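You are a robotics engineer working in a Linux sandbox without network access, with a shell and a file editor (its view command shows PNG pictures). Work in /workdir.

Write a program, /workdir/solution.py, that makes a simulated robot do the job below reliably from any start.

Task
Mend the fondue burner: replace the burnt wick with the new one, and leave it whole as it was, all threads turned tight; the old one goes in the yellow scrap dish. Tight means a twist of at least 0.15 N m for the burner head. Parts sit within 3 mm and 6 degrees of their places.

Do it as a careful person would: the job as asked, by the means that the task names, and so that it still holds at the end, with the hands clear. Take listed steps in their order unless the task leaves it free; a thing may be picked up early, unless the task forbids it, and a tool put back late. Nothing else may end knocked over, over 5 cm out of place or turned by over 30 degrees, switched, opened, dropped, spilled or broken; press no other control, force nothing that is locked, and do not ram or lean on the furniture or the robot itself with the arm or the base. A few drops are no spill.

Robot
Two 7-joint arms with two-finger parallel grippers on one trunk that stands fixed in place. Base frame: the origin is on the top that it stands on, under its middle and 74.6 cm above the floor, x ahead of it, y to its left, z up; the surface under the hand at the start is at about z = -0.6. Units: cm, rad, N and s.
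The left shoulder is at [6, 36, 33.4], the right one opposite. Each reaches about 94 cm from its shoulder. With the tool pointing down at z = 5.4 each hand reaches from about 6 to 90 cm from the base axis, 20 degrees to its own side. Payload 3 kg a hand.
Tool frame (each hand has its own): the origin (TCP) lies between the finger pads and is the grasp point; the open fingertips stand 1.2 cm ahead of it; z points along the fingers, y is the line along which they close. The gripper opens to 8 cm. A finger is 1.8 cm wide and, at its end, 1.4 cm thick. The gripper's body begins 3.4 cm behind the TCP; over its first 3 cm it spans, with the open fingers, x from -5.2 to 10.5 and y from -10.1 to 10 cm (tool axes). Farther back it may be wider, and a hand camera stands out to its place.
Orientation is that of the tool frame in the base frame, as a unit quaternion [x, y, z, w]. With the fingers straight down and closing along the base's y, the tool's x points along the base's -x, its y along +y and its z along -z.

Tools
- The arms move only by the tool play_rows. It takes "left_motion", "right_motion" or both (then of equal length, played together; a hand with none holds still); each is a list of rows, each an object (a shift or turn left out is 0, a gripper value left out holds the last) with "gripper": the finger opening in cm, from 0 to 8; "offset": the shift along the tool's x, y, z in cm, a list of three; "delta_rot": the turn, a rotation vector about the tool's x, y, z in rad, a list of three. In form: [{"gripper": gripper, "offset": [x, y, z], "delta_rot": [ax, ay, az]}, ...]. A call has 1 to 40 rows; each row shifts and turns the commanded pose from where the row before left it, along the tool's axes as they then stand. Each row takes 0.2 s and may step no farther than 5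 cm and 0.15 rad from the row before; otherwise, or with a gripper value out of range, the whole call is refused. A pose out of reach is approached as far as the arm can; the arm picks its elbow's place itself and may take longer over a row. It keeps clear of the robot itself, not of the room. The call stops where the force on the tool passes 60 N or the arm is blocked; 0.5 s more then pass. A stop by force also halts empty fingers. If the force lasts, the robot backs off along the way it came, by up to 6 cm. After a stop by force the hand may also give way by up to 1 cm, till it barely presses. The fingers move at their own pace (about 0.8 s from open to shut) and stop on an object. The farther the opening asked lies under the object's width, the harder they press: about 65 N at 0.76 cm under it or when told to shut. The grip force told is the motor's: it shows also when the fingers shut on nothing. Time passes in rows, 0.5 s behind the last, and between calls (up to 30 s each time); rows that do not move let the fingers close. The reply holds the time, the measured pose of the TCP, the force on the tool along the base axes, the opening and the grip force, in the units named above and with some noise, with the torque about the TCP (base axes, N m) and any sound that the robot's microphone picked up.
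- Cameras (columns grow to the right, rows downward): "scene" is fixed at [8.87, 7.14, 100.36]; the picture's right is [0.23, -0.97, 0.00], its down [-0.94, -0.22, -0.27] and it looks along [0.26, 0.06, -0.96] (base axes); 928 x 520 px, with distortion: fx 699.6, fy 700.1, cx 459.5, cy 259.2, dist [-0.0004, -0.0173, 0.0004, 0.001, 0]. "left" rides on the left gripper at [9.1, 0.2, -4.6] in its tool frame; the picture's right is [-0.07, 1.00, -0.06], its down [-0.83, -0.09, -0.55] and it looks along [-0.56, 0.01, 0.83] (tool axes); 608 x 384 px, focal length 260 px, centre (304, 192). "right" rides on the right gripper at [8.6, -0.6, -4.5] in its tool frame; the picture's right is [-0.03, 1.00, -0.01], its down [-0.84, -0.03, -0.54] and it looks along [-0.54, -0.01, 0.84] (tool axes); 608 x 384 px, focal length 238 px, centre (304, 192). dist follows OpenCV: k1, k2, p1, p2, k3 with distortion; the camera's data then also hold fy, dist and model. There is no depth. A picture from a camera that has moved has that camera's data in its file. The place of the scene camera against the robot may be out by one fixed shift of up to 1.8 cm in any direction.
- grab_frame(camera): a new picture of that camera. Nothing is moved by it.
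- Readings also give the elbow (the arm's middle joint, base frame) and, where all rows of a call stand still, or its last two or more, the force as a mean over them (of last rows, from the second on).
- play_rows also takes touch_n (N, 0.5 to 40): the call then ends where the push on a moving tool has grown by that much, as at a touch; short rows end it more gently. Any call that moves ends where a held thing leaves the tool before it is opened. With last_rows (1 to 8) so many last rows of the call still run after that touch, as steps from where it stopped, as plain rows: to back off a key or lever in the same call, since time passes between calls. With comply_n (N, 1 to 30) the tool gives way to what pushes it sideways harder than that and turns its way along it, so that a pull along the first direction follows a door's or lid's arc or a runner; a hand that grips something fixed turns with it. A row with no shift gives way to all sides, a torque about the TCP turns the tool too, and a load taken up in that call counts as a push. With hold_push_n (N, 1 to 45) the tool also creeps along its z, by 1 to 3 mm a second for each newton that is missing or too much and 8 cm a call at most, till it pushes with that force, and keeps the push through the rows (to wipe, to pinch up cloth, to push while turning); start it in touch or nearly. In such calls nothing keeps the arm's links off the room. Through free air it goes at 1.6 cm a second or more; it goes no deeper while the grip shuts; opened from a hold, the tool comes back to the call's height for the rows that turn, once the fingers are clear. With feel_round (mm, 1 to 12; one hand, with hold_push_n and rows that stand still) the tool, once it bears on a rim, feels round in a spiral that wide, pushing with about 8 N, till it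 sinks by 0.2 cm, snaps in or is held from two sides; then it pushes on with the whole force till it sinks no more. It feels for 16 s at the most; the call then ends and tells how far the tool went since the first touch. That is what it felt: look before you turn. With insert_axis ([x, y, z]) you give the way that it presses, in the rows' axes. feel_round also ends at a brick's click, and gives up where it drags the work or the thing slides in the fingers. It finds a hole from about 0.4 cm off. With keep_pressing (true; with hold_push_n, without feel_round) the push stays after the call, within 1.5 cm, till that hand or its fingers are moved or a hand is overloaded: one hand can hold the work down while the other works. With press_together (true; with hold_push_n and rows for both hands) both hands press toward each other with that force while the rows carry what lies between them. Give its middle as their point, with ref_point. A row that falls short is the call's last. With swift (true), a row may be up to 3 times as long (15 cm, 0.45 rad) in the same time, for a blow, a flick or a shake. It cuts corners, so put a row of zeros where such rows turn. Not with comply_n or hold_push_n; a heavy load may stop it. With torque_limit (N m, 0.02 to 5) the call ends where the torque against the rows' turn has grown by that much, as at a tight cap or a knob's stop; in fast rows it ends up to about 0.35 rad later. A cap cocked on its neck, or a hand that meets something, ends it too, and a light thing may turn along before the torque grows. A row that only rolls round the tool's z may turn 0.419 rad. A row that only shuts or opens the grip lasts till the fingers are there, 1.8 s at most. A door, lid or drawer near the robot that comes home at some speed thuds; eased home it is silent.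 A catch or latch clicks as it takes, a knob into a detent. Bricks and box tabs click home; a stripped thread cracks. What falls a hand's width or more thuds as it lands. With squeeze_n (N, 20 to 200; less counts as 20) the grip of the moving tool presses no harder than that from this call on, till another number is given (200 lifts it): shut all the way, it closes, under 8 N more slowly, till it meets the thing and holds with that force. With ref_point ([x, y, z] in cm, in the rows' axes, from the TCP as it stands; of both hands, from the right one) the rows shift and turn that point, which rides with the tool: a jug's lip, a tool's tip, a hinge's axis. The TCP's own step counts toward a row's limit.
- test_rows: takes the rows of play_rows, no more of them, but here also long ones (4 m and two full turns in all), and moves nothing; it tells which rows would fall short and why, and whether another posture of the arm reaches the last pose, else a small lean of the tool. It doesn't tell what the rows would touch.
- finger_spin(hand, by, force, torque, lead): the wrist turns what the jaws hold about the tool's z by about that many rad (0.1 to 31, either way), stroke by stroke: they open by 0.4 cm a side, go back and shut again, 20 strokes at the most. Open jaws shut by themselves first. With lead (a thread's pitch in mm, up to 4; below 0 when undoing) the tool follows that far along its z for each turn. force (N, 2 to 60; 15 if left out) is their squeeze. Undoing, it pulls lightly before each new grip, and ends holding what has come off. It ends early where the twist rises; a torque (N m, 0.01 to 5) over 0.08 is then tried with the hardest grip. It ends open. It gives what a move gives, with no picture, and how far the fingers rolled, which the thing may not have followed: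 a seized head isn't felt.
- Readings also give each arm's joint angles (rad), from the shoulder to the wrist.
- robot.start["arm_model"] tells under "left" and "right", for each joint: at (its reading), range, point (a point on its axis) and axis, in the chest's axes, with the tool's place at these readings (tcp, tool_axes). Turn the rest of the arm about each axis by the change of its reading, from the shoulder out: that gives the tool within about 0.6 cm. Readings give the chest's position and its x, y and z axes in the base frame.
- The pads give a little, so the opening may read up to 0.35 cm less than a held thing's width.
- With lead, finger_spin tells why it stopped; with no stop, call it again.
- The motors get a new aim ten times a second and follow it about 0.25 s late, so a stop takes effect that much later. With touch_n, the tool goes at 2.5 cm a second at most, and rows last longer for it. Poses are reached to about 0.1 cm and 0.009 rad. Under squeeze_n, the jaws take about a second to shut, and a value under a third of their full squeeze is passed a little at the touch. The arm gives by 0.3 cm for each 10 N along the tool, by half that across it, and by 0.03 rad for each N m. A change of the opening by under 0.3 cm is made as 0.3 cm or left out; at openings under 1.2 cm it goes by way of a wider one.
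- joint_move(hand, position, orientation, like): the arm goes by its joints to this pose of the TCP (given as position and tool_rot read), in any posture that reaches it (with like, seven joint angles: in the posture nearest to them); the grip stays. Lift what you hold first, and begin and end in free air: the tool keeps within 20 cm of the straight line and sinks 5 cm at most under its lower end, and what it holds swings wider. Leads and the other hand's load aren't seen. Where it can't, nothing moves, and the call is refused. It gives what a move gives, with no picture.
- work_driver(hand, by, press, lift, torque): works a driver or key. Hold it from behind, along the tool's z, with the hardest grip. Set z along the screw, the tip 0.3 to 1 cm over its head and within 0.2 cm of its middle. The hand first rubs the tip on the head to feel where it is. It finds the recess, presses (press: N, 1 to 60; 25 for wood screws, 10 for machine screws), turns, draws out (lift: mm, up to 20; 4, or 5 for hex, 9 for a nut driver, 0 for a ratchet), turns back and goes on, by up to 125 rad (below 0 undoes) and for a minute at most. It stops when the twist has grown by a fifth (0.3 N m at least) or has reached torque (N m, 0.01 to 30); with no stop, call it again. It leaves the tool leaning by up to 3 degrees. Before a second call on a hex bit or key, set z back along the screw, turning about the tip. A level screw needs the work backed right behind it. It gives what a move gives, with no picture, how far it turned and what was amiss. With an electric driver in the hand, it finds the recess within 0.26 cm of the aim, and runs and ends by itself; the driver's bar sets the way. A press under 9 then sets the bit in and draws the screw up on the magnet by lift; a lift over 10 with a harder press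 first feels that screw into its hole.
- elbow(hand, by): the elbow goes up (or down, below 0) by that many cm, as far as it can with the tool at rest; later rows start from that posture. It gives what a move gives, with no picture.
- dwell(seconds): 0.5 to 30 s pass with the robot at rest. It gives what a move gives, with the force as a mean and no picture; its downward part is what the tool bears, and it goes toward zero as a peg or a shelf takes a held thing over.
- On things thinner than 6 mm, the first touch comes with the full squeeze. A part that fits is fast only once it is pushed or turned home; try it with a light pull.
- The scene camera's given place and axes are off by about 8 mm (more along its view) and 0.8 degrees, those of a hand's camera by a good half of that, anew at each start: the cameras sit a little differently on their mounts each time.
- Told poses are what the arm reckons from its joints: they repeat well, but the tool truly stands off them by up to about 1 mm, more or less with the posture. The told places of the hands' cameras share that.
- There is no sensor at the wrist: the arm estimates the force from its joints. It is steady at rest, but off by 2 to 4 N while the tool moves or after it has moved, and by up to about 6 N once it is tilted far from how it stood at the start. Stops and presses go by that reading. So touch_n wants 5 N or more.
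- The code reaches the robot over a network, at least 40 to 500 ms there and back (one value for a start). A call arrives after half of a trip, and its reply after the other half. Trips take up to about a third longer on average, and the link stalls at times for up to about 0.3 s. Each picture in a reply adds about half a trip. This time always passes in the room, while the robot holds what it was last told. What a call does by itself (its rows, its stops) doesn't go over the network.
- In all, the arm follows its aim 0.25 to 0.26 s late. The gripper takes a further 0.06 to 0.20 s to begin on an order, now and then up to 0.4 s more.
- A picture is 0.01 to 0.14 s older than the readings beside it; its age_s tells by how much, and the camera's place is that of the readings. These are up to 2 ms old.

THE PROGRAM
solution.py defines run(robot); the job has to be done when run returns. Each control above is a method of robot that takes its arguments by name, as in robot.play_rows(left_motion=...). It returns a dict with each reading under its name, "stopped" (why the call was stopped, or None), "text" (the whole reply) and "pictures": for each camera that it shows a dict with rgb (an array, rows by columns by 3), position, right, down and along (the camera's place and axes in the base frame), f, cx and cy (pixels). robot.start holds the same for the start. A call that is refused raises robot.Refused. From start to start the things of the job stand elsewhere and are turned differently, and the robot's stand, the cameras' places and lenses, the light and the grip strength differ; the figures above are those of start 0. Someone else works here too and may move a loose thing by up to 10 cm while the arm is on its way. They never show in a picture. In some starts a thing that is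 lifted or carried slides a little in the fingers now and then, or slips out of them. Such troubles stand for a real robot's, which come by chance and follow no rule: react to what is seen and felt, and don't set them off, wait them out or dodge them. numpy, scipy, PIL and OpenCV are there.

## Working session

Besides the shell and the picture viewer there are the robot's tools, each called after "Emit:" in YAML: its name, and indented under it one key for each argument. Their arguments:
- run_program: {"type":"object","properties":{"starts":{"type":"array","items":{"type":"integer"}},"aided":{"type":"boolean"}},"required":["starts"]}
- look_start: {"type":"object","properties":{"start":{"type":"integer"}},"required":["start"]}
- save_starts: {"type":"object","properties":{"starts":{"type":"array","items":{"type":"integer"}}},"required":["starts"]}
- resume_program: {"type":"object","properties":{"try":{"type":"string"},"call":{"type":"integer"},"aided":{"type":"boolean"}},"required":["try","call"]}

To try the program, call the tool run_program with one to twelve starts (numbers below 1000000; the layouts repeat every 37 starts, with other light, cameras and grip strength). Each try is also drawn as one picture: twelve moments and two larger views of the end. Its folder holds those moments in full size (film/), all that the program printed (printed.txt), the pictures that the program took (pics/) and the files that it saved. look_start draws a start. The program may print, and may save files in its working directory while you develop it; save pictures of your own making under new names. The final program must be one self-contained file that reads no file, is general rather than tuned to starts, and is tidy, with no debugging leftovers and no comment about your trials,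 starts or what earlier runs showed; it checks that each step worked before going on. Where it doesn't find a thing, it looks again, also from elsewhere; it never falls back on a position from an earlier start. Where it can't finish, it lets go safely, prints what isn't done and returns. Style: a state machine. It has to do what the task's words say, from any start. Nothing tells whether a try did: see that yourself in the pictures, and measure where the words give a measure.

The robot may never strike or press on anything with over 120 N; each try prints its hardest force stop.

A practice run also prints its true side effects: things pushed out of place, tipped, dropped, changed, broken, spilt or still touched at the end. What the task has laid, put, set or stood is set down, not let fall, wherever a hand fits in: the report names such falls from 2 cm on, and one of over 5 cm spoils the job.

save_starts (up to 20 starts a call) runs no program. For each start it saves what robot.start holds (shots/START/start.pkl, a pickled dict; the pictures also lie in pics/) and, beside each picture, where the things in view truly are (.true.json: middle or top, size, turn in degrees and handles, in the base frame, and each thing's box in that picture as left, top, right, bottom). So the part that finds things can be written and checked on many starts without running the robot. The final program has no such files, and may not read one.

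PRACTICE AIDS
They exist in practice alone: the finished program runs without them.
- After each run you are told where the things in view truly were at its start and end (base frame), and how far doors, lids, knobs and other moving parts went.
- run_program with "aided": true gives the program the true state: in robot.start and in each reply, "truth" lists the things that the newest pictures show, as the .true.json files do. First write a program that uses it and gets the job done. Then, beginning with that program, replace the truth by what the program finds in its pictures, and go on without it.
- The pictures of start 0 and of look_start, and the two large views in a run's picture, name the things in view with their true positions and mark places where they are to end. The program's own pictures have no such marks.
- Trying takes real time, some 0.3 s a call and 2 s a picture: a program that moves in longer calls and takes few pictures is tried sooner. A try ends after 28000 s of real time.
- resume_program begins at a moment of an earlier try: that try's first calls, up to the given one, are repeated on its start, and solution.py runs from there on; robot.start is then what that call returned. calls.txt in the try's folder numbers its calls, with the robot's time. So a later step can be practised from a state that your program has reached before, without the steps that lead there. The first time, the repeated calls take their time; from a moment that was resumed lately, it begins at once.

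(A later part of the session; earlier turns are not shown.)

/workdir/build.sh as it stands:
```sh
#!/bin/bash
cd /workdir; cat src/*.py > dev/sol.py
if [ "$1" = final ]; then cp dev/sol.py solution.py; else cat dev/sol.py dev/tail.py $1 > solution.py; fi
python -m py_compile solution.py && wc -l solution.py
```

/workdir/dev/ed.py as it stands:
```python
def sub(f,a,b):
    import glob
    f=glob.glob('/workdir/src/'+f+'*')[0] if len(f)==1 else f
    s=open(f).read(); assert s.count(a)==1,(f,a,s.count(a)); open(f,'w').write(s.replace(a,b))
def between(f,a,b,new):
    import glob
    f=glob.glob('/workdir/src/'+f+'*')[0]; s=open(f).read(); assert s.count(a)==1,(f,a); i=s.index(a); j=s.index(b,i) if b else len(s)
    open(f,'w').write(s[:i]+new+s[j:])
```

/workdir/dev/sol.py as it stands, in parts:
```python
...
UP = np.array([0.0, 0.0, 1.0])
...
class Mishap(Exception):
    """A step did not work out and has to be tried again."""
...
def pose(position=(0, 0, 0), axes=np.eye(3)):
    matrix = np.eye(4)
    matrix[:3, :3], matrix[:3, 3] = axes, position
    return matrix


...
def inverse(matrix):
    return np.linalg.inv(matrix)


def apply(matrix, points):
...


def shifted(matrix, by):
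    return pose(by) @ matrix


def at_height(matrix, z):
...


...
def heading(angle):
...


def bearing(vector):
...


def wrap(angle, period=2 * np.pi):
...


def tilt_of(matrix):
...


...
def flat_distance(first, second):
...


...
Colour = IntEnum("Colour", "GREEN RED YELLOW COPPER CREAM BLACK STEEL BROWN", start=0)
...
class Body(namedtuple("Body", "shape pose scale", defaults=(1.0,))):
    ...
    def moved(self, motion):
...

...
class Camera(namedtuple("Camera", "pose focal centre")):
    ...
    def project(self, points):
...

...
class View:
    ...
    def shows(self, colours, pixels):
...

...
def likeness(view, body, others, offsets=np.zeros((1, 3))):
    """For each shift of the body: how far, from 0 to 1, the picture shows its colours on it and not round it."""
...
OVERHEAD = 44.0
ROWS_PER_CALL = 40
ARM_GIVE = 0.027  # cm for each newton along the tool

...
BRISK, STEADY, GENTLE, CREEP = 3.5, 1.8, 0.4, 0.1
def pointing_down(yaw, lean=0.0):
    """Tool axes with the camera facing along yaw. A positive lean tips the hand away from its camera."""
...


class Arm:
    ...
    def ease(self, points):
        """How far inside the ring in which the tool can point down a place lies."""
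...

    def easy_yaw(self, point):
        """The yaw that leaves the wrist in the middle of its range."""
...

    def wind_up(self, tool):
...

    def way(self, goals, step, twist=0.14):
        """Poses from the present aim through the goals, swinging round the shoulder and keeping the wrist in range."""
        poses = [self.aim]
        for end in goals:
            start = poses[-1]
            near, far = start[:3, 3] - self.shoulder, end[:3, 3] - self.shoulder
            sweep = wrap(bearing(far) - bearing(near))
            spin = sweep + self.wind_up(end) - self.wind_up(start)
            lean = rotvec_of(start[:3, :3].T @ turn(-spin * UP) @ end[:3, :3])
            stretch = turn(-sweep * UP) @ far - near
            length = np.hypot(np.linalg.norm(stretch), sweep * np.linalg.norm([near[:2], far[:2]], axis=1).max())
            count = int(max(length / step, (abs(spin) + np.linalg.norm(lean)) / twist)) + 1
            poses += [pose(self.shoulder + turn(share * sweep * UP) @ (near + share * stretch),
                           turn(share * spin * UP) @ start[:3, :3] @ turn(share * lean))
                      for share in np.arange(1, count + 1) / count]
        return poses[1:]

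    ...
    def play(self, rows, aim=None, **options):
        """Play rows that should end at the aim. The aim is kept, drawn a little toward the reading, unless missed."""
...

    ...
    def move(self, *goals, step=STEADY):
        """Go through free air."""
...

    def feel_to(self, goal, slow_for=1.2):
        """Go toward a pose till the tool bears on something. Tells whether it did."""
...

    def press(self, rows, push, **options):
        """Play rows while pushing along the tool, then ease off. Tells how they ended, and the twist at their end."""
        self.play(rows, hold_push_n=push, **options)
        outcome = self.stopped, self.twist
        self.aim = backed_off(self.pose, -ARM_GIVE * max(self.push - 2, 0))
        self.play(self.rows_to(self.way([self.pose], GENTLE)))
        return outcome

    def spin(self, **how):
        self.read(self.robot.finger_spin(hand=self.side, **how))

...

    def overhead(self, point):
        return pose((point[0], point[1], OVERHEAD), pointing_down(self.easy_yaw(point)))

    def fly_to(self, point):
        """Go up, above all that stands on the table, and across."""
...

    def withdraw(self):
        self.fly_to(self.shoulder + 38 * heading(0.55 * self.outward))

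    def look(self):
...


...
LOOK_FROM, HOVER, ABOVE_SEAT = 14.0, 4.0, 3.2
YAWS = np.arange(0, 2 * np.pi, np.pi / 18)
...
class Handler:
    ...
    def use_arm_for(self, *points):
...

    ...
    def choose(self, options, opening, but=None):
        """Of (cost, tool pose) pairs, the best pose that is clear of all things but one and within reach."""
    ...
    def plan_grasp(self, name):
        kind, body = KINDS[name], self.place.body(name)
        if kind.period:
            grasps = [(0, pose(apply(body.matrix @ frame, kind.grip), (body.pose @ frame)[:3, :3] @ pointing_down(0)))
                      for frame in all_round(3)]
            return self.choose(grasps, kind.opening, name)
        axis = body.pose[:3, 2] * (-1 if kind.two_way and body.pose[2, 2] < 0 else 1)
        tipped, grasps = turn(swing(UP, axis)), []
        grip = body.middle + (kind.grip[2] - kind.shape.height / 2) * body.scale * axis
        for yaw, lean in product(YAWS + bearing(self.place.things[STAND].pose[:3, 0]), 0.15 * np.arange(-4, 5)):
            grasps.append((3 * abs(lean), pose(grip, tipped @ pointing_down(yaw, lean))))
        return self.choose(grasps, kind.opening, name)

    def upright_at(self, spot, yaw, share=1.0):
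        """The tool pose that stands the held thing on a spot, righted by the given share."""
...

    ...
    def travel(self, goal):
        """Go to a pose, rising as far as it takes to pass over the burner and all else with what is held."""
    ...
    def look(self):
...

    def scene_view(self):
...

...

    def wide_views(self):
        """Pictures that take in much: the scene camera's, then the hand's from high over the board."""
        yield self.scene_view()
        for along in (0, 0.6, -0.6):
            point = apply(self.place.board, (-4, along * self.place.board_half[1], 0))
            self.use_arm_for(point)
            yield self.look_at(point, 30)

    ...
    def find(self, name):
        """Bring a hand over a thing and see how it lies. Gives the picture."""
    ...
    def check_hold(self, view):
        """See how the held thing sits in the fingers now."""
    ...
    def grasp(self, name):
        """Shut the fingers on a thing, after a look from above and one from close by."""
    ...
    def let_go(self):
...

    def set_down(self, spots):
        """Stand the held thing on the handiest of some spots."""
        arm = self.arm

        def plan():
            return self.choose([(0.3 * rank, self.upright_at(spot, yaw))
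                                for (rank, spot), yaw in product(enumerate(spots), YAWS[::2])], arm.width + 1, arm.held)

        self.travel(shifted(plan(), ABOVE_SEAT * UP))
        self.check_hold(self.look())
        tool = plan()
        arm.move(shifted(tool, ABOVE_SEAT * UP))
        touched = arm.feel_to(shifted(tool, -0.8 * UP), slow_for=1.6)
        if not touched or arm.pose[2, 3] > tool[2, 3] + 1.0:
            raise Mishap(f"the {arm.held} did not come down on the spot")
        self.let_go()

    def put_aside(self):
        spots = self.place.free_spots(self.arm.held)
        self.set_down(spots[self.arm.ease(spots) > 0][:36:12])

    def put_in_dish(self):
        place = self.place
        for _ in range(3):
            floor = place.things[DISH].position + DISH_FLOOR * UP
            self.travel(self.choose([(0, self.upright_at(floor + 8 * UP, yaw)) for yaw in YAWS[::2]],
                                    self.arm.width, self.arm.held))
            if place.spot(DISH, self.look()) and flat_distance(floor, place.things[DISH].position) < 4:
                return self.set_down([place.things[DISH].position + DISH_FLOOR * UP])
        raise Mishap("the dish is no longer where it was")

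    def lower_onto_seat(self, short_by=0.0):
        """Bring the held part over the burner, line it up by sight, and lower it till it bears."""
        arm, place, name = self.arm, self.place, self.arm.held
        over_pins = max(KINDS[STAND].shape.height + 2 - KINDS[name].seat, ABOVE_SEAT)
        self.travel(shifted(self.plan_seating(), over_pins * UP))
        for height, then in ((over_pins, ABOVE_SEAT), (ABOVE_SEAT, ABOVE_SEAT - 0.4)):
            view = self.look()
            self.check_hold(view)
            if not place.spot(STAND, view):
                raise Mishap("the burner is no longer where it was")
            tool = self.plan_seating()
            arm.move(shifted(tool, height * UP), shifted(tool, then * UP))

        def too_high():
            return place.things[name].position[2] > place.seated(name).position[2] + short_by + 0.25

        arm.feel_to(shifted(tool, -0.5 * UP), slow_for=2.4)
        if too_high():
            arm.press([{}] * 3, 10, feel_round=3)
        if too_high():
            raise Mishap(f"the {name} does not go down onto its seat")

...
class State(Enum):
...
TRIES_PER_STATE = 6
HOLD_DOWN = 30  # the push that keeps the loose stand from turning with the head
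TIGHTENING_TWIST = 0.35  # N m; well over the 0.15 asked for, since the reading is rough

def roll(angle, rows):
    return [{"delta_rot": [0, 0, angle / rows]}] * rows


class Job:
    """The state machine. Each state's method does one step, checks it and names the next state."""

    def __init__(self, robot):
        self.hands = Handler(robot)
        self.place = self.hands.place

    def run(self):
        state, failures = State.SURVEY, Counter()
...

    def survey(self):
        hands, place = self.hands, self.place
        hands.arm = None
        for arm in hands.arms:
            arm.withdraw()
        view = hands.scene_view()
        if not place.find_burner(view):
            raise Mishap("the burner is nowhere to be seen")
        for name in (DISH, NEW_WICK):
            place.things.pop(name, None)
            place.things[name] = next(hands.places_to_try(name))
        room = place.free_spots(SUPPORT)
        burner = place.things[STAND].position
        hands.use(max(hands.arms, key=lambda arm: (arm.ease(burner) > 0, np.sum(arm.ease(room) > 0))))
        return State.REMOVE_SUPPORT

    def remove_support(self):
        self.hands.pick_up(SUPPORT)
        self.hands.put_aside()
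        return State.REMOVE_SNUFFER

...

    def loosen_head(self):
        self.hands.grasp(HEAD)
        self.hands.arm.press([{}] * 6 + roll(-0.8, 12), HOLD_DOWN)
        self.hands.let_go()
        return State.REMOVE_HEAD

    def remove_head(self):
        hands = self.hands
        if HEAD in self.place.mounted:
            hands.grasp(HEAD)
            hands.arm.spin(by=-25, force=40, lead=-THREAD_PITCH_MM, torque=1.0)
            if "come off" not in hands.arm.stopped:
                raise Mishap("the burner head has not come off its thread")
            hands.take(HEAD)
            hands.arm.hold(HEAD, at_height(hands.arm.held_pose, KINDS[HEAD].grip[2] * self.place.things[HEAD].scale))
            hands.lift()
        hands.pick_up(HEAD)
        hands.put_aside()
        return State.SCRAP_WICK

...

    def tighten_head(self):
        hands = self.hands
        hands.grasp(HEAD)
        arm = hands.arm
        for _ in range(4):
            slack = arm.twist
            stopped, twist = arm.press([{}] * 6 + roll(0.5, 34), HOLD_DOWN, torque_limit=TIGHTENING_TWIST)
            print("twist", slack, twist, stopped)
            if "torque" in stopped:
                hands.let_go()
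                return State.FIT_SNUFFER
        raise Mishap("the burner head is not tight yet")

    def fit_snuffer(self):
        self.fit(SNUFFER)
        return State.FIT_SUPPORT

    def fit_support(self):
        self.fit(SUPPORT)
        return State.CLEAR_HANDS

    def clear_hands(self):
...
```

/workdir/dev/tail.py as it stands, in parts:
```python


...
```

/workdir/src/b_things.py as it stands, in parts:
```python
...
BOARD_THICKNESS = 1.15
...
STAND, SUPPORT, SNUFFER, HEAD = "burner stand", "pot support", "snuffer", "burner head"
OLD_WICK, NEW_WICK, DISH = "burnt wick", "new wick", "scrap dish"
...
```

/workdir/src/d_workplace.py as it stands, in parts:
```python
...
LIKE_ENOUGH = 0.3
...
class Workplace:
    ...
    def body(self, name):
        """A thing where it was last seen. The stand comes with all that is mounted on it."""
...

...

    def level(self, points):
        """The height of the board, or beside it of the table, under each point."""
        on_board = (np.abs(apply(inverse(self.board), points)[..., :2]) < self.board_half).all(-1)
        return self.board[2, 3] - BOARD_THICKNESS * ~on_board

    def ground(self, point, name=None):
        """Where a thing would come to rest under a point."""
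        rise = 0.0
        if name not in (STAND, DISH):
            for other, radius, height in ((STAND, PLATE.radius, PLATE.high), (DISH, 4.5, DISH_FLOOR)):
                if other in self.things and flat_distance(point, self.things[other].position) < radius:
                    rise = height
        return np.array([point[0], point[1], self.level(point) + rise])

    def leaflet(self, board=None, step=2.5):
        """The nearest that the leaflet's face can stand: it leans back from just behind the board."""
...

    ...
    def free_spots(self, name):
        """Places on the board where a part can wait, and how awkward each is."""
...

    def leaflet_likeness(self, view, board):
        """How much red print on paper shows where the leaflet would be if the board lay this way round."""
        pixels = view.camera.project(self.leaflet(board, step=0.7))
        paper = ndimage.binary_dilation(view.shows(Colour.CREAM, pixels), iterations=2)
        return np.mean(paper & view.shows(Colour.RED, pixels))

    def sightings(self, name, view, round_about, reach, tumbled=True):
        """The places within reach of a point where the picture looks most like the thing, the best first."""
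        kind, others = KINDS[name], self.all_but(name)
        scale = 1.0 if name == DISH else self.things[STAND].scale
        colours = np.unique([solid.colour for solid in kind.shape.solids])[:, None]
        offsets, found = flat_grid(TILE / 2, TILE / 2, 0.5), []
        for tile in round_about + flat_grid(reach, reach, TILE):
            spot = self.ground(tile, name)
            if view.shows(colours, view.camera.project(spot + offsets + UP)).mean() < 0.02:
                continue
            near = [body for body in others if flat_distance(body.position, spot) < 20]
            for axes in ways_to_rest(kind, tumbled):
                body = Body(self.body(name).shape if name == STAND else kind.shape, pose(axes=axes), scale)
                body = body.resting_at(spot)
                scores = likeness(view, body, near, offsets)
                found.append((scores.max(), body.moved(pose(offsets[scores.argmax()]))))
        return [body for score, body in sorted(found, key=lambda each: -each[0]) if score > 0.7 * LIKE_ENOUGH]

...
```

```bash
cd /workdir && python - <<'E'
import sys,re; sys.path.insert(0,'dev')
from ed import *
between('d','    def leaflet_likeness','    def sightings','''    def leaflet_likeness(self, view, board):
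        """How much reddish print amid paper shows where the leaflet would be if the board lay this way round."""
        pixels = view.camera.project(self.leaflet(board, step=0.7))
        paper = view.shows(Colour.CREAM, pixels)
        ink = view.shows(Colour.RED, pixels) | view.shows(Colour.COPPER, pixels)
        return np.mean(ndimage.binary_closing(paper, iterations=7) & ink)

''')
sub('d','''                found.append((scores.max(), body.moved(pose(offsets[scores.argmax()]))))
''','''                body = body.moved(pose(offsets[scores.argmax()]))
                if scores.max() > 0.7 * LIKE_ENOUGH:
                    found.append((likeness(view, body, near)[0], body))
''')

# ---- arm
sub('e','''ARM_GIVE = 0.027''','''ARM_GIVE = 0.033''')
sub('e','''        poses = [self.aim]
        for end in goals:''','''        poses, by_joint = [self.aim], self.outward * (self.joints[6] + 0.8)
        wound = by_joint + wrap(self.wind_up(self.aim) - by_joint)
        for end in goals:''')
sub('e','''            spin = sweep + self.wind_up(end) - self.wind_up(start)
''','''            winding = wrap(self.wind_up(end) - wound)
            if abs(wound + winding) > max(abs(wound), np.pi) + 0.3:
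                winding = self.wind_up(end) - wound
            spin, wound = sweep + winding, wound + winding
''')
between('e','    def press(','    def spin(','''    def bear(self, push):
        """Press along the tool on what it touches, or ease off, to about this push."""
        self.play([{"offset": [0, 0, ARM_GIVE * (push - self.push) / 5]}] * 5 + [{}] * 3)

    def roll(self, angle, per_row, **options):
        count = int(abs(angle) / per_row) + 1
        self.play([{"delta_rot": [0, 0, angle / count]}] * count, **options)

    def feel_round(self):
        """Feel in a spiral for the way in, where the held part has come down on a rim."""
        self.play([{}] * 3, hold_push_n=10, feel_round=3)
        self.bear(3)

''')

# ---- handling
between('f','    def set_down(','    def put_in_dish','''    def set_down(self, spots):
        """Stand the held thing on the handiest of some spots, as nearly upright as the hand has room for."""
        arm = self.arm

        def plan():
            shares = (1.0, 0.8, 0.6, 0.4) if tilt_of(-arm.held_pose) > 0.3 else (1.0,)
            return self.choose([(0.3 * rank + 10 * (1 - share), self.upright_at(spot, yaw, share))
                                for (rank, spot), yaw, share in product(enumerate(spots), YAWS[::2], shares)],
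                               arm.width + 1, arm.held)

        self.travel(shifted(plan(), ABOVE_SEAT * UP))
        self.check_hold(self.look())
        tool = plan()
        self.travel(shifted(tool, ABOVE_SEAT * UP))
        touched = arm.feel_to(shifted(tool, -0.8 * UP), slow_for=1.6)
        if not touched or arm.pose[2, 3] > tool[2, 3] + 1.0:
            raise Mishap(f"the {arm.held} did not come down on the spot")
        self.let_go()

    def put_aside(self):
        spots, cost = self.place.free_spots(self.arm.held)
        cost += 5 * np.maximum(2 - self.arm.ease(spots), 0)
        best = []
        for _ in range(3):
            best.append(spots[cost.argmin()])
            cost[flat_distance(spots, best[-1]) < 2.5] = np.inf
        self.set_down(best)

''')
sub('f','arm.press([{}] * 3, 10, feel_round=3)','arm.feel_round()')
sub('f','''    def wide_views(self):''','''    def first_views(self):
        """Pictures in which to look for the burner: the scene camera's, then each hand's from high up."""
        self.arm = None
        for arm in self.arms:
            arm.withdraw()
        yield self.scene_view()
        for arm in self.arms:
            for inward in (0.2, 0.6, 1.0):
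                point = arm.shoulder + 45 * heading(-inward * arm.outward)
                arm.fly_to(point, lean=0.4)
                view = arm.look()
                arm.withdraw()
                yield view

    def wide_views(self):''')
between('e','    def overhead','    def withdraw','''    def fly_to(self, point, lean=0.0):
        """Go up, above all that stands on the table, and across."""
        goal = pose(point, pointing_down(self.easy_yaw(point), lean))
        self.move(at_height(self.aim, OVERHEAD), at_height(goal, OVERHEAD), step=BRISK)

''')
sub('f','''        for yaw, lean in product(YAWS + bearing(self.place.things[STAND].pose[:3, 0]), 0.15 * np.arange(-4, 5)):''',
'''        leans = 0.15 * np.arange(-4, 5) * (1 if axis[2] > 0.7 else 2.5)
        for yaw, lean in product(YAWS + bearing(self.place.things[STAND].pose[:3, 0]), leans):''')

# ---- machine
between('g','''def roll(angle, rows):''','class Job','')
sub('g','HOLD_DOWN = 30 ','HOLD_DOWN = 35 ')
between('g','    def survey(','    def remove_support','''    def survey(self):
        hands, place = self.hands, self.place
        if not any(arm.calibrated for arm in hands.arms) and not any(map(place.find_burner, hands.first_views())):
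            raise Mishap("the burner is nowhere to be seen")
        hands.find(DISH)
        hands.find(NEW_WICK)
        spots, cost = place.free_spots(SUPPORT)
        hands.use_arm_for(spots[cost.argmin()], place.things[STAND].position)
        return State.REMOVE_SUPPORT

''')
between('g','    def loosen_head(','    def remove_head','''    def loosen_head(self):
        self.hands.grasp(HEAD)
        arm = self.hands.arm
        arm.bear(HOLD_DOWN)
        log = [arm.push, arm.twist]
        for _ in range(6):
            arm.roll(-0.03, 0.02)
            log.append(arm.twist)
        arm.roll(-0.3, 0.06)
        log.append(arm.twist)
        arm.bear(2)
        print("loosen", np.round(log, 2), round(arm.push, 1))
        self.hands.let_go()
        return State.REMOVE_HEAD

''')
between('g','    def tighten_head(','    def fit_snuffer','''    def tighten_head(self):
        hands = self.hands
        hands.grasp(HEAD)
        arm = hands.arm
        arm.bear(HOLD_DOWN)
        log = [arm.push, arm.twist]
        for _ in range(6):
            arm.roll(0.3, 0.015, torque_limit=TIGHTENING_TWIST)
            log.append(arm.twist)
            if arm.stopped:
                print(arm.stopped)
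                break
        for _ in range(4):
            arm.roll(-0.01, 0.02)
            log.append(arm.twist)
        arm.bear(2)
        print("tighten", np.round(log, 2), round(arm.push, 1))
        hands.let_go()
        return State.FIT_SNUFFER

''')
E
./build.sh
```

```text
1425 solution.py
```

```bash
cd /workdir && python dev/t_scene.py | awk '{print}' | sed -E 's/stand.*yaw/yaw/; s/half \[[^]]*\]//' | awk '{printf "%s y%s d %s %s | %s %s | %s %s;  ", $1,$3,$5,$6,$10,$12,$18,$20} NR%3==0{print ""}'
```

```text
0 y0.02 d 0.072 0.000 | 2.3 0.88 | 1.9 0.85;  1 y-0.01 d 0.105 0.000 | 1.0 0.92 | 1.3 0.79;  2 y0.02 d 0.051 0.000 | 0.9 0.93 | 0.8 0.52;  
3 y-0.00 d 0.081 0.000 | 2.0 0.79 | 1.5 0.71;  4 y0.00 d 0.090 0.000 | 3.1 0.85 | 2.7 0.51;  5 y-0.01 d 0.107 0.000 | 1.8 0.84 | 1.9 0.85;  
6 y-0.01 d 0.069 0.000 | 1.9 0.92 | 1.8 0.70;  7 y0.01 d 0.093 0.000 | 0.6 0.60 | 1.0 0.71;  8 y-0.00 d 0.089 0.000 | 0.6 0.84 | 0.6 0.84;  
9 y-0.00 d 0.079 0.000 | 40.8 0.43 | 1.6 0.82;  10 y-0.00 d 0.082 0.000 | 1.7 0.61 | 1.2 0.72;  11 y-0.00 d 0.088 0.000 | 0.2 0.55 | 0.4 0.77;  
12 y-0.01 d 0.064 0.000 | 0.9 0.86 | 0.9 0.68;  13 y-0.00 d 0.098 0.000 | 2.0 0.80 | 2.1 0.78;  14 y0.01 d 0.088 0.000 | 1.3 0.76 | 1.1 0.67;  
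15 y0.00 d 0.098 0.000 | 1.7 0.72 | 1.1 0.79;  16 yburner d   |   |  ;  17 y0.00 d 0.102 0.000 | 1.8 0.87 | 1.4 0.88;  
18 y0.01 d 0.104 0.000 | 0.8 0.66 | 0.7 0.86;  19 y-0.02 d 0.102 0.003 | 1.4 0.86 | 1.0 0.83;  20 y0.00 d 0.102 0.010 | 0.8 0.55 | 1.1 0.70;  
21 y0.01 d 0.077 0.000 | 1.5 0.84 | 1.6 0.72;  22 y0.00 d 0.087 0.000 | -1.0 0.76 | 3.0 0.66;  23 y0.01 d 0.119 0.000 | 1.3 0.62 | 1.2 0.89;  
24 y-0.00 d 0.089 0.000 | 2.7 0.72 | 2.1 0.75;  25 y0.03 d 0.119 0.000 | 1.9 0.74 | 2.1 0.73;  26 y0.01 d 0.104 0.001 | 4.3 0.75 | 4.0 0.61;  
27 y-0.01 d 0.085 0.000 | 2.2 0.78 | 2.4 0.89;  28 y-0.01 d 0.071 0.000 | 4.0 0.85 | 3.6 0.72;  29 y-0.01 d 0.088 0.000 | 4.5 0.76 | 3.6 0.58;  
30 y-0.01 d 0.073 0.000 | 3.2 0.73 | 2.9 0.91;  31 y0.01 d 0.076 0.000 | 0.7 0.75 | 0.8 0.76;  32 y0.01 d 0.059 0.000 | 3.6 0.88 | 1.7 0.61;  
33 y0.01 d 0.102 0.000 | 2.3 0.75 | 2.1 0.82;  34 y-0.01 d 0.044 0.000 | 1.1 0.83 | 1.1 0.81;  35 y-0.01 d 0.113 0.000 | 2.1 0.44 | 2.1 0.80;  
36 y-0.01 d 0.112 0.000 | 0.8 0.51 | 1.5 0.68;  37 y0.00 d 0.130 0.000 | 0.8 0.81 | 0.9 0.82;  41 y0.00 d 0.088 0.000 | 0.4 0.74 | 29.5 0.41;  
53 yburner d   |   |  ;  
```

```bash
cd /workdir && python - <<'E'
import sys,re; sys.path.insert(0,'dev')
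from ed import *
sub('d','''found.append((likeness(view, body, near)[0], body))''','''found.append((likeness(view, body, near)[0] * (1 if self.on_board(spot) else 0.8), body))''')
between('d','    def level(','    def ground','''    def on_board(self, points):
        return (np.abs(apply(inverse(self.board), points)[..., :2]) < self.board_half).all(-1)

    def level(self, points):
        """The height of the board, or beside it of the table, under each point."""
        return self.board[2, 3] - BOARD_THICKNESS * ~self.on_board(points)

''')
E
./build.sh
```

```text
1427 solution.py
```

Emit:
run_program:
  starts: [0,17,20,9]
  aided: true

```text
start 0: the program ran to its end; ended at 443 s after 225 calls; force stops 0; side effects: none; picture: runs/014_start0/film.png
truly, at the start (base frame, cm): new wick middle [28.9, 20.5, 2.0], turned 20.0 degrees; snuffer middle [35.2, 0.4, 7.4], turned -93.0 degrees; pot support middle [36.3, 0.3, 9.6], turned -93.0 degrees; burner head middle [35.2, 0.4, 4.9], turned -93.0 degrees; yellow scrap dish top [40.8, 22.6, 1.0], turned -110.0 degrees; fondue burner leaflet middle [63.1, 10.8, 12.7], turned -96.0 degrees; scrap dish middle [40.8, 22.6, 1.6], turned 70.0 degrees
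truly, at the end (base frame, cm): new wick middle [35.3, 0.5, 3.9], turned -10.0 degrees; snuffer middle [26.8, -11.2, 1.9], turned -50.0 degrees; pot support middle [35.4, -23.6, 1.2], turned -90.0 degrees; burner head middle [33.4, -13.9, 2.4], turned 78.0 degrees; burnt wick middle [40.8, 22.7, 2.4], turned -30.0 degrees; yellow scrap dish top [40.8, 22.6, 1.0], turned -110.0 degrees
loosen [33.37  0.11 -0.19 -0.2  -0.13 -0.14 -0.11 -0.13  0.09] 5.8
Trying to screw the burner head on: the burner head is no longer where it was.
Trying to screw the burner head on: there is no room for the right hand there.
Trying to screw the burner head on: there is no room for the right hand there.
Trying to screw the burner head on: there is no room for the right hand there.
Trying to screw the burner head on: there is no room for the right hand there.
Trying to screw the burner head on: there is no room for the right hand there.
Not done: screw the burner head on; tighten the burner head; put the snuffer back; put the pot support back; take the hands away.
calls 226 cpu 24

start 17: the program ran to its end; ended at 135 s after 278 calls; force stops 0; side effects: none; picture: runs/014_start17/film.png
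truly, at the start (base frame, cm): new wick middle [11.7, 23.9, 1.0], turned -154.0 degrees; snuffer middle [31.0, 9.1, 7.6], turned -82.0 degrees; pot support middle [32.2, 9.3, 10.0], turned -82.0 degrees; burner head middle [31.0, 9.1, 5.1], turned -82.0 degrees; yellow scrap dish top [29.2, 27.0, 1.1], turned -172.0 degrees; fondue burner leaflet middle [57.9, 17.5, 12.8], turned -79.0 degrees; burner stand middle [31.0, 9.1, 5.6], turned -82.0 degrees; green work board middle [31.0, 9.1, 0.1], turned -82.0 degrees; scrap dish middle [29.2, 27.0, 1.7], turned 8.0 degrees
truly, at the end (base frame, cm): new wick middle [11.7, 23.9, 1.0], turned -154.0 degrees; snuffer middle [31.0, 9.1, 7.6], turned -82.0 degrees; pot support middle [32.2, 9.3, 10.0], turned -82.0 degrees; burner head middle [31.0, 9.1, 5.1], turned -82.0 degrees; yellow scrap dish top [29.2, 27.0, 1.1], turned -172.0 degrees; scrap dish middle [29.2, 27.0, 1.7], turned 8.0 degrees; burner stand middle [31.0, 9.1, 5.6], turned -82.0 degrees; green work board middle [31.0, 9.1, 0.1], turned -82.0 degrees; fondue burner leaflet middle [57.9, 17.5, 12.8], turned -79.0 degrees
Trying to find the burner, the dish and the new wick: the right hand did not get to where it was sent: out of reach.
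While getting clear: the right hand did not get to where it was sent: out of reach.
Trying to find the burner, the dish and the new wick: the right hand did not get to where it was sent: out of reach.
While getting clear: the right hand did not get to where it was sent: out of reach.
Trying to find the burner, the dish and the new wick: the right hand did not get to where it was sent: out of reach.
While getting clear: the right hand did not get to where it was sent: out of reach.
Trying to find the burner, the dish and the new wick: the right hand did not get to where it was sent: out of reach.
While getting clear: the right hand did not get to where it was sent: out of reach.
Trying to find the burner, the dish and the new wick: the right hand did not get to where it was sent: out of reach.
While getting clear: the right hand did not get to where it was sent: out of reach.
Trying to find the burner, the dish and the new wick: the right hand did not get to where it was sent: out of reach.
While getting clear: the right hand did not get to where it was sent: out of reach.
While getting clear: the right hand did not get to where it was sent: out of reach.
Not done: find the burner, the dish and the new wick; lift off the pot support; lift off the snuffer; loosen the burner head; unscrew the burner head; put the burnt wick in the scrap dish; put the new wick in; screw the burner head on; tighten the burner head; put the snuffer back; put the pot support back; take the hands away.
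calls 279 cpu 15

start 20: the program ran to its end; ended at 624 s after 304 calls; force stops 0; side effects: none; picture: runs/014_start20/film.png
truly, at the start (base frame, cm): new wick middle [61.2, -11.6, 1.2], turned -97.0 degrees; snuffer middle [39.1, -17.3, 7.8], turned 150.0 degrees; pot support middle [38.5, -18.3, 10.1], turned 150.0 degrees; burner head middle [39.1, -17.3, 5.4], turned 150.0 degrees; yellow scrap dish top [58.4, -32.1, 1.4], turned 158.0 degrees; fondue burner leaflet middle [35.6, -47.8, 13.1], turned 150.0 degrees; burner stand middle [39.1, -17.3, 5.8], turned 150.0 degrees; green work board middle [39.1, -17.3, 0.4], turned 150.0 degrees; scrap dish middle [58.4, -32.1, 2.0], turned -22.0 degrees
truly, at the end (base frame, cm): new wick middle [38.9, -17.9, 4.4], turned -57.0 degrees; snuffer middle [38.9, -17.9, 7.8], turned -161.0 degrees; pot support middle [38.3, -18.9, 10.1], turned 150.0 degrees; burner head middle [38.8, -17.9, 5.4], turned 169.0 degrees; burnt wick middle [58.5, -32.1, 2.8], turned 150.0 degrees; yellow scrap dish top [58.4, -32.0, 1.4], turned 158.0 degrees; fondue burner leaflet middle [37.1, -46.3, 13.1], turned 145.0 degrees
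loosen [ 3.585e+01  1.500e-01 -1.400e-01 -1.800e-01 -4.000e-02 -1.400e-01
  1.000e-02 -3.000e-02  3.000e-02] 1.1
stopped in row 5 (right hand): the torque grew by the amount asked; the commanded pose is now the measured one
tighten [35.08  0.14  0.35  0.32  0.14  0.12  0.07  0.08] 2.8
Trying to put the snuffer back: the snuffer slipped out of the fingers.
Trying to put the snuffer back: there is no room for the right hand there.
The new wick is in, the burner is whole with its head tight, and the burnt wick is in the dish.
calls 305 cpu 33

start 9: the program ran to its end; ended at 446 s after 243 calls; force stops 0; side effects: none; picture: runs/014_start9/film.png
truly, at the start (base frame, cm): new wick middle [19.8, 18.4, 2.4], turned -174.0 degrees; snuffer middle [28.2, 0.6, 7.9], turned -91.0 degrees; pot support middle [29.3, 0.6, 10.3], turned -91.0 degrees; burner head middle [28.2, 0.6, 5.4], turned -91.0 degrees; yellow scrap dish top [29.7, 24.3, 1.3], turned -85.0 degrees; fondue burner leaflet middle [55.6, 12.3, 13.1], turned -92.0 degrees; scrap dish middle [29.7, 24.3, 2.0], turned 95.0 degrees; burner stand middle [28.2, 0.6, 5.8], turned -91.0 degrees; green work board middle [28.2, 0.6, 0.4], turned -91.0 degrees
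truly, at the end (base frame, cm): new wick middle [28.0, 0.7, 4.4], turned 176.0 degrees; snuffer middle [22.0, -12.5, 2.3], turned -130.0 degrees; pot support middle [32.9, -21.7, 1.5], turned -90.0 degrees; burner head middle [21.7, -24.6, 2.8], turned -146.0 degrees; burnt wick middle [29.9, 24.3, 2.8], turned 51.0 degrees; yellow scrap dish top [29.7, 24.3, 1.3], turned -85.0 degrees
loosen [35.08 -0.16 -0.49 -0.45 -0.42 -0.41 -0.51 -0.51 -0.13] -0.0
Trying to unscrew the burner head: the burner head has not come off its thread.
Trying to unscrew the burner head: the burner stand is no longer where it was.
Trying to put the burnt wick in the scrap dish: the left hand did not get to where it was sent: out of reach.
Trying to screw the burner head on: the burner head is no longer where it was.
Trying to screw the burner head on: there is no room for the left hand there.
Trying to screw the burner head on: there is no room for the left hand there.
Trying to screw the burner head on: there is no room for the left hand there.
Trying to screw the burner head on: there is no room for the left hand there.
Trying to screw the burner head on: there is no room for the left hand there.
Not done: screw the burner head on; tighten the burner head; put the snuffer back; put the pot support back; take the hands away.
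calls 244 cpu 35
```

```bash
cd /workdir && python dev/replay.py 014_start0 -m 195,226 | cut -c1-200; echo ==17; python dev/replay.py 014_start17 -c 0,400 | grep -v " test " | cut -c1-220 | sed -n '18,36p'; echo ==9;  python dev/replay.py 014_start9 -m 100,135 -c 104,125 | cut -c1-250
```

```text
   >>> 103 loosen [33.37  0.11 -0.19 -0.2  -0.13 -0.14 -0.11 -0.13  0.09] 5.8
   196 match burner head 2 merit 0.00 edge 0.08 like [0.85 0.01] err [ 5.46  2.2  -0.02] tilt 0/0
   >>> 196 Trying to screw the burner head on: the burner head is no longer where it was.
   201 match burner head 1 merit 0.00 edge 0.25 like [0.12] err [ 1.59  3.16 -0.19] tilt 13/0
   201 match burner head 1 merit 1.44 edge 1.00 like [0.88] err [ 0.01 -0.02 -0.9 ] tilt 180/0
   201 match burner head 1 merit 1.44 edge 1.00 like [0.88] err [ 0.01 -0.02 -0.9 ] tilt 180/0
   201 match burner head 1 merit 0.95 edge 0.67 like [0.48] err [-0.12  0.01  0.28] tilt 110/0
   201 match burner head 1 merit 1.42 edge 0.98 like [0.87] err [-0.05  0.03 -0.15] tilt 0/0
   201 match burner head 1 merit 1.42 edge 0.98 like [0.87] err [-0.05  0.03 -0.15] tilt 0/0
   201 match burner head 1 merit 0.97 edge 0.75 like [0.51] err [-0.05 -0.04  0.54] tilt 111/0
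   201 match burner head 1 merit 0.00 edge 0.43 like [0.11] err [ 1.45 15.02  2.55] tilt 0/0
   204 match burner head 1 merit 1.34 edge 0.94 like [0.81] err [ 0.02  0.1  -1.26] tilt 180/0
   >>> 205 Trying to screw the burner head on: there is no room for the right hand there.
   210 match burner head 1 merit 1.38 edge 0.96 like [0.83] err [ 0.02  0.14 -1.38] tilt 180/0
   >>> 211 Trying to screw the burner head on: there is no room for the right hand there.
   215 match burner head 1 merit 1.36 edge 0.93 like [0.81] err [ 0.01  0.16 -1.43] tilt 180/0
   >>> 215 Trying to screw the burner head on: there is no room for the right hand there.
   219 match burner head 1 merit 1.20 edge 0.95 like [0.47] err [-0.33  0.82 -1.71] tilt 159/0
   >>> 219 Trying to screw the burner head on: there is no room for the right hand there.
   223 match burner head 1 merit 1.22 edge 0.97 like [0.5] err [-0.32  0.74 -1.75] tilt 159/0
   >>> 223 Trying to screw the burner head on: there is no room for the right hand there.
   >>> 225 Not done: screw the burner head on; tighten the burner head; put the snuffer back; put the pot support back; take the hands away.
==17
19 grab scene scene_view<wide_views<places_to_try<find<survey
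21 t46 r move<travel<look_at<find [28.43, 13.55, 18.49] F [-2.5, 0.8, -1.3] Tz -0.04 w 8.0 j3,7 0.176 -0.211  
22 grab right look<look<look_at<find<survey
59 t56 r move<travel<look_at<find [18.45, 24.03, 14.67] F [-0.6, 1.4, 0.1] Tz 0.14 w 8.0 j3,7 0.38 1.038  
60 grab right look<look<look_at<find<survey
61 t58 r move<fly_to<withdraw<use [18.45, 24.02, 18.04] F [-1.1, 0.7, -1.6] Tz -0.1 w 8.0 j3,7 0.389 1.056  ['right hand out of reach, approached as far as the arm can: row 2 (row 2: the arm would meet the other arm; sho
   >>> 61 Trying to find the burner, the dish and the new wick: the right hand did not get to where it was sent: out of reach.
62 t58 r move<back_away<safely [18.43, 24.02, 18.01] F [-1.0, 0.7, -1.5] Tz -0.11 w 8.0 j3,7 0.389 1.056  ['right hand out of reach, approached as far as the arm can: row 1 (row 1: the arm would meet the other arm; short
   >>> 62 While getting clear: the right hand did not get to where it was sent: out of reach.
64 t63 r move<travel<look_at<find [29.14, 26.96, 16.71] F [-1.4, 0.6, 0.1] Tz -0.02 w 8.0 j3,7 0.609 0.091  
65 grab right look<look<look_at<find<survey
102 t72 r move<travel<look_at<find [18.39, 24.04, 14.74] F [-1.3, -0.1, -0.1] Tz -0.13 w 8.0 j3,7 0.691 1.182  
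103 grab right look<look<look_at<find<survey
104 t73 r move<fly_to<withdraw<use [18.35, 24.0, 17.97] F [-1.2, 1.9, -1.9] Tz 0.06 w 8.0 j3,7 0.714 1.187  ['right hand out of reach, approached as far as the arm can: row 2 (row 2: the arm would meet the other arm; sho
   >>> 104 Trying to find the burner, the dish and the new wick: the right hand did not get to where it was sent: out of reach.
105 t74 r move<back_away<safely [18.34, 24.0, 18.07] F [-1.1, 1.3, -1.8] Tz 0.07 w 8.0 j3,7 0.714 1.187  ['right hand out of reach, approached as far as the arm can: row 1 (row 1: the arm would meet the other arm; short 
   >>> 105 While getting clear: the right hand did not get to where it was sent: out of reach.
107 t78 r move<travel<look_at<find [29.19, 26.99, 16.68] F [-0.5, 1.1, -1.1] Tz 0.06 w 8.0 j3,7 0.717 0.138  
108 grab right look<look<look_at<find<survey
==9
   >>> 101 loosen [35.08 -0.16 -0.49 -0.45 -0.42 -0.41 -0.51 -0.51 -0.13] -0.0
105 t170 l move<travel<look_at<find [28.19, 0.67, 20.52] F [-0.3, -0.2, -0.4] Tz -0.1 w 3.6 j3,7 0.49 -0.836  
106 grab left look<look<look_at<find<grasp<remove_head
   106 match burner stand 1 merit 1.42 edge 0.95 like [0.95] err [0.02 0.04 0.04] tilt 0/0 yaw -0.0
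108 t173 l move<travel<grasp<remove_head [28.18, 0.61, 11.84] F [-1.6, -0.2, 0.1] Tz 0.07 w 3.6 j3,7 0.466 -1.044  
109 grab left look<look<grasp<remove_head
   109 match burner stand 2 merit 1.41 edge 0.95 like [0.94 0.91] err [0.01 0.03 0.06] tilt 0/0 yaw 0.1
111 t175 l move<grasp<remove_head [28.18, 0.65, 10.84] F [0.1, -0.5, 1.8] Tz -0.06 w 3.6 j3,7 0.454 -1.012  
112 t176 l feel_to<grasp<remove_head [28.21, 0.65, 8.62] F [-0.8, -0.2, 1.2] Tz 0.03 w 3.6 j3,7 0.407 -0.935  
113 t180 l feel_to<grasp<remove_head [28.22, 0.64, 7.76] F [-1.6, 0.5, 0.5] Tz 0.07 w 3.6 j3,7 0.384 -0.908 row 12 (left hand): TOUCH 
114 t180 l move<grasp<remove_head [28.2, 0.65, 7.87] F [-1.9, 0.9, -0.1] Tz -0.04 w 3.6 j3,7 0.387 -0.909  
115 t182 l shut<grasp<remove_head [28.2, 0.64, 7.87] F [-1.8, 0.9, -0.3] Tz -0.03 w 2.61 j3,7 0.387 -0.909  
116 t242 l spin<remove_head [28.13, 0.67, 8.42] F [0.4, 0.2, -0.9] Tz -0.01 w 4.03 j3,7 -0.396 0.428 it turns too hard, or the strokes slip, at about 0.43 N m ['fingers rolled: -10.629', 'strokes: 6']
   >>> 116 Trying to unscrew the burner head: the burner head has not come off its thread.
117 t244 l move<back_away<safely [28.14, 0.66, 12.41] F [-0.3, 0.7, -1.5] Tz -0.36 w 4.03 j3,7 -0.459 0.557  
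119 t247 l move<travel<look_at<find [28.19, 0.66, 20.58] F [-0.4, 0.6, -1.9] Tz -0.16 w 4.03 j3,7 -0.534 -0.262  
120 grab left look<look<look_at<find<grasp<remove_head
   120 match burner stand 1 merit 1.01 edge 0.61 like [0.78] err [ 0.06 -0.21  0.06] tilt 0/0 yaw 23.6
122 t250 l move<travel<grasp<remove_head [28.12, 0.5, 11.83] F [0.9, 0.1, -0.1] Tz -0.04 w 4.03 j3,7 -0.574 -1.239  
123 grab left look<look<grasp<remove_head
   123 match burner stand 2 merit 0.00 edge 0.35 like [0.79 0.59] err [ 0.01 -0.2   0.09] tilt 0/0 yaw 21.5
   >>> 123 Trying to unscrew the burner head: the burner stand is no longer where it was.
124 t252 l move<back_away<safely [28.13, 0.46, 15.88] F [-0.7, -0.2, -1.2] Tz -0.24 w 4.03 j3,7 -0.581 -1.117  
   127 match burner stand 1 merit 0.95 edge 0.57 like [0.75] err [-0.05 -0.17  0.05] tilt 0/0 yaw 24.1
   127 match burner stand 1 merit 1.26 edge 0.79 like [0.92] err [ 0.07 -0.02  0.08] tilt 0/0 yaw -0.4
   127 match burner stand 1 merit 0.95 edge 0.56 like [0.79] err [-0.04 -0.16  0.11] tilt 0/0 yaw -31.1
   127 match burner stand 1 merit 0.96 edge 0.57 like [0.78] err [-0.04 -0.16  0.1 ] tilt 0/0 yaw 44.0
   127 match burner stand 1 merit 0.00 edge 0.55 like [0.77] err [-0.04 -0.16  0.1 ] tilt 0/0 yaw 58.5
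   127 match burner stand 1 merit 0.94 edge 0.56 like [0.76] err [-0.04 -0.16  0.1 ] tilt 0/0 yaw 34.5
   127 match burner stand 1 merit 0.96 edge 0.56 like [0.79] err [-0.04 -0.15  0.11] tilt 0/0 yaw 38.7
   130 match burner stand 2 merit 1.14 edge 0.68 like [0.92 0.93] err [ 0.07 -0.01  0.01] tilt 0/0 yaw -0.3
   >>> 148 Trying to put the burnt wick in the scrap dish: the left hand did not get to where it was sent: out of reach.
   >>> 217 Trying to screw the burner head on: the burner head is no longer where it was.
   >>> 224 Trying to screw the burner head on: there is no room for the left hand there.
   >>> 228 Trying to screw the burner head on: there is no room for the left hand there.
   >>> 232 Trying to screw the burner head on: there is no room for the left hand there.
   >>> 236 Trying to screw the burner head on: there is no room for the left hand there.
   >>> 240 Trying to screw the burner head on: there is no room for the left hand there.
   >>> 243 Not done: screw the burner head on; tighten the burner head; put the snuffer back; put the pot support back; take the hands away.
```

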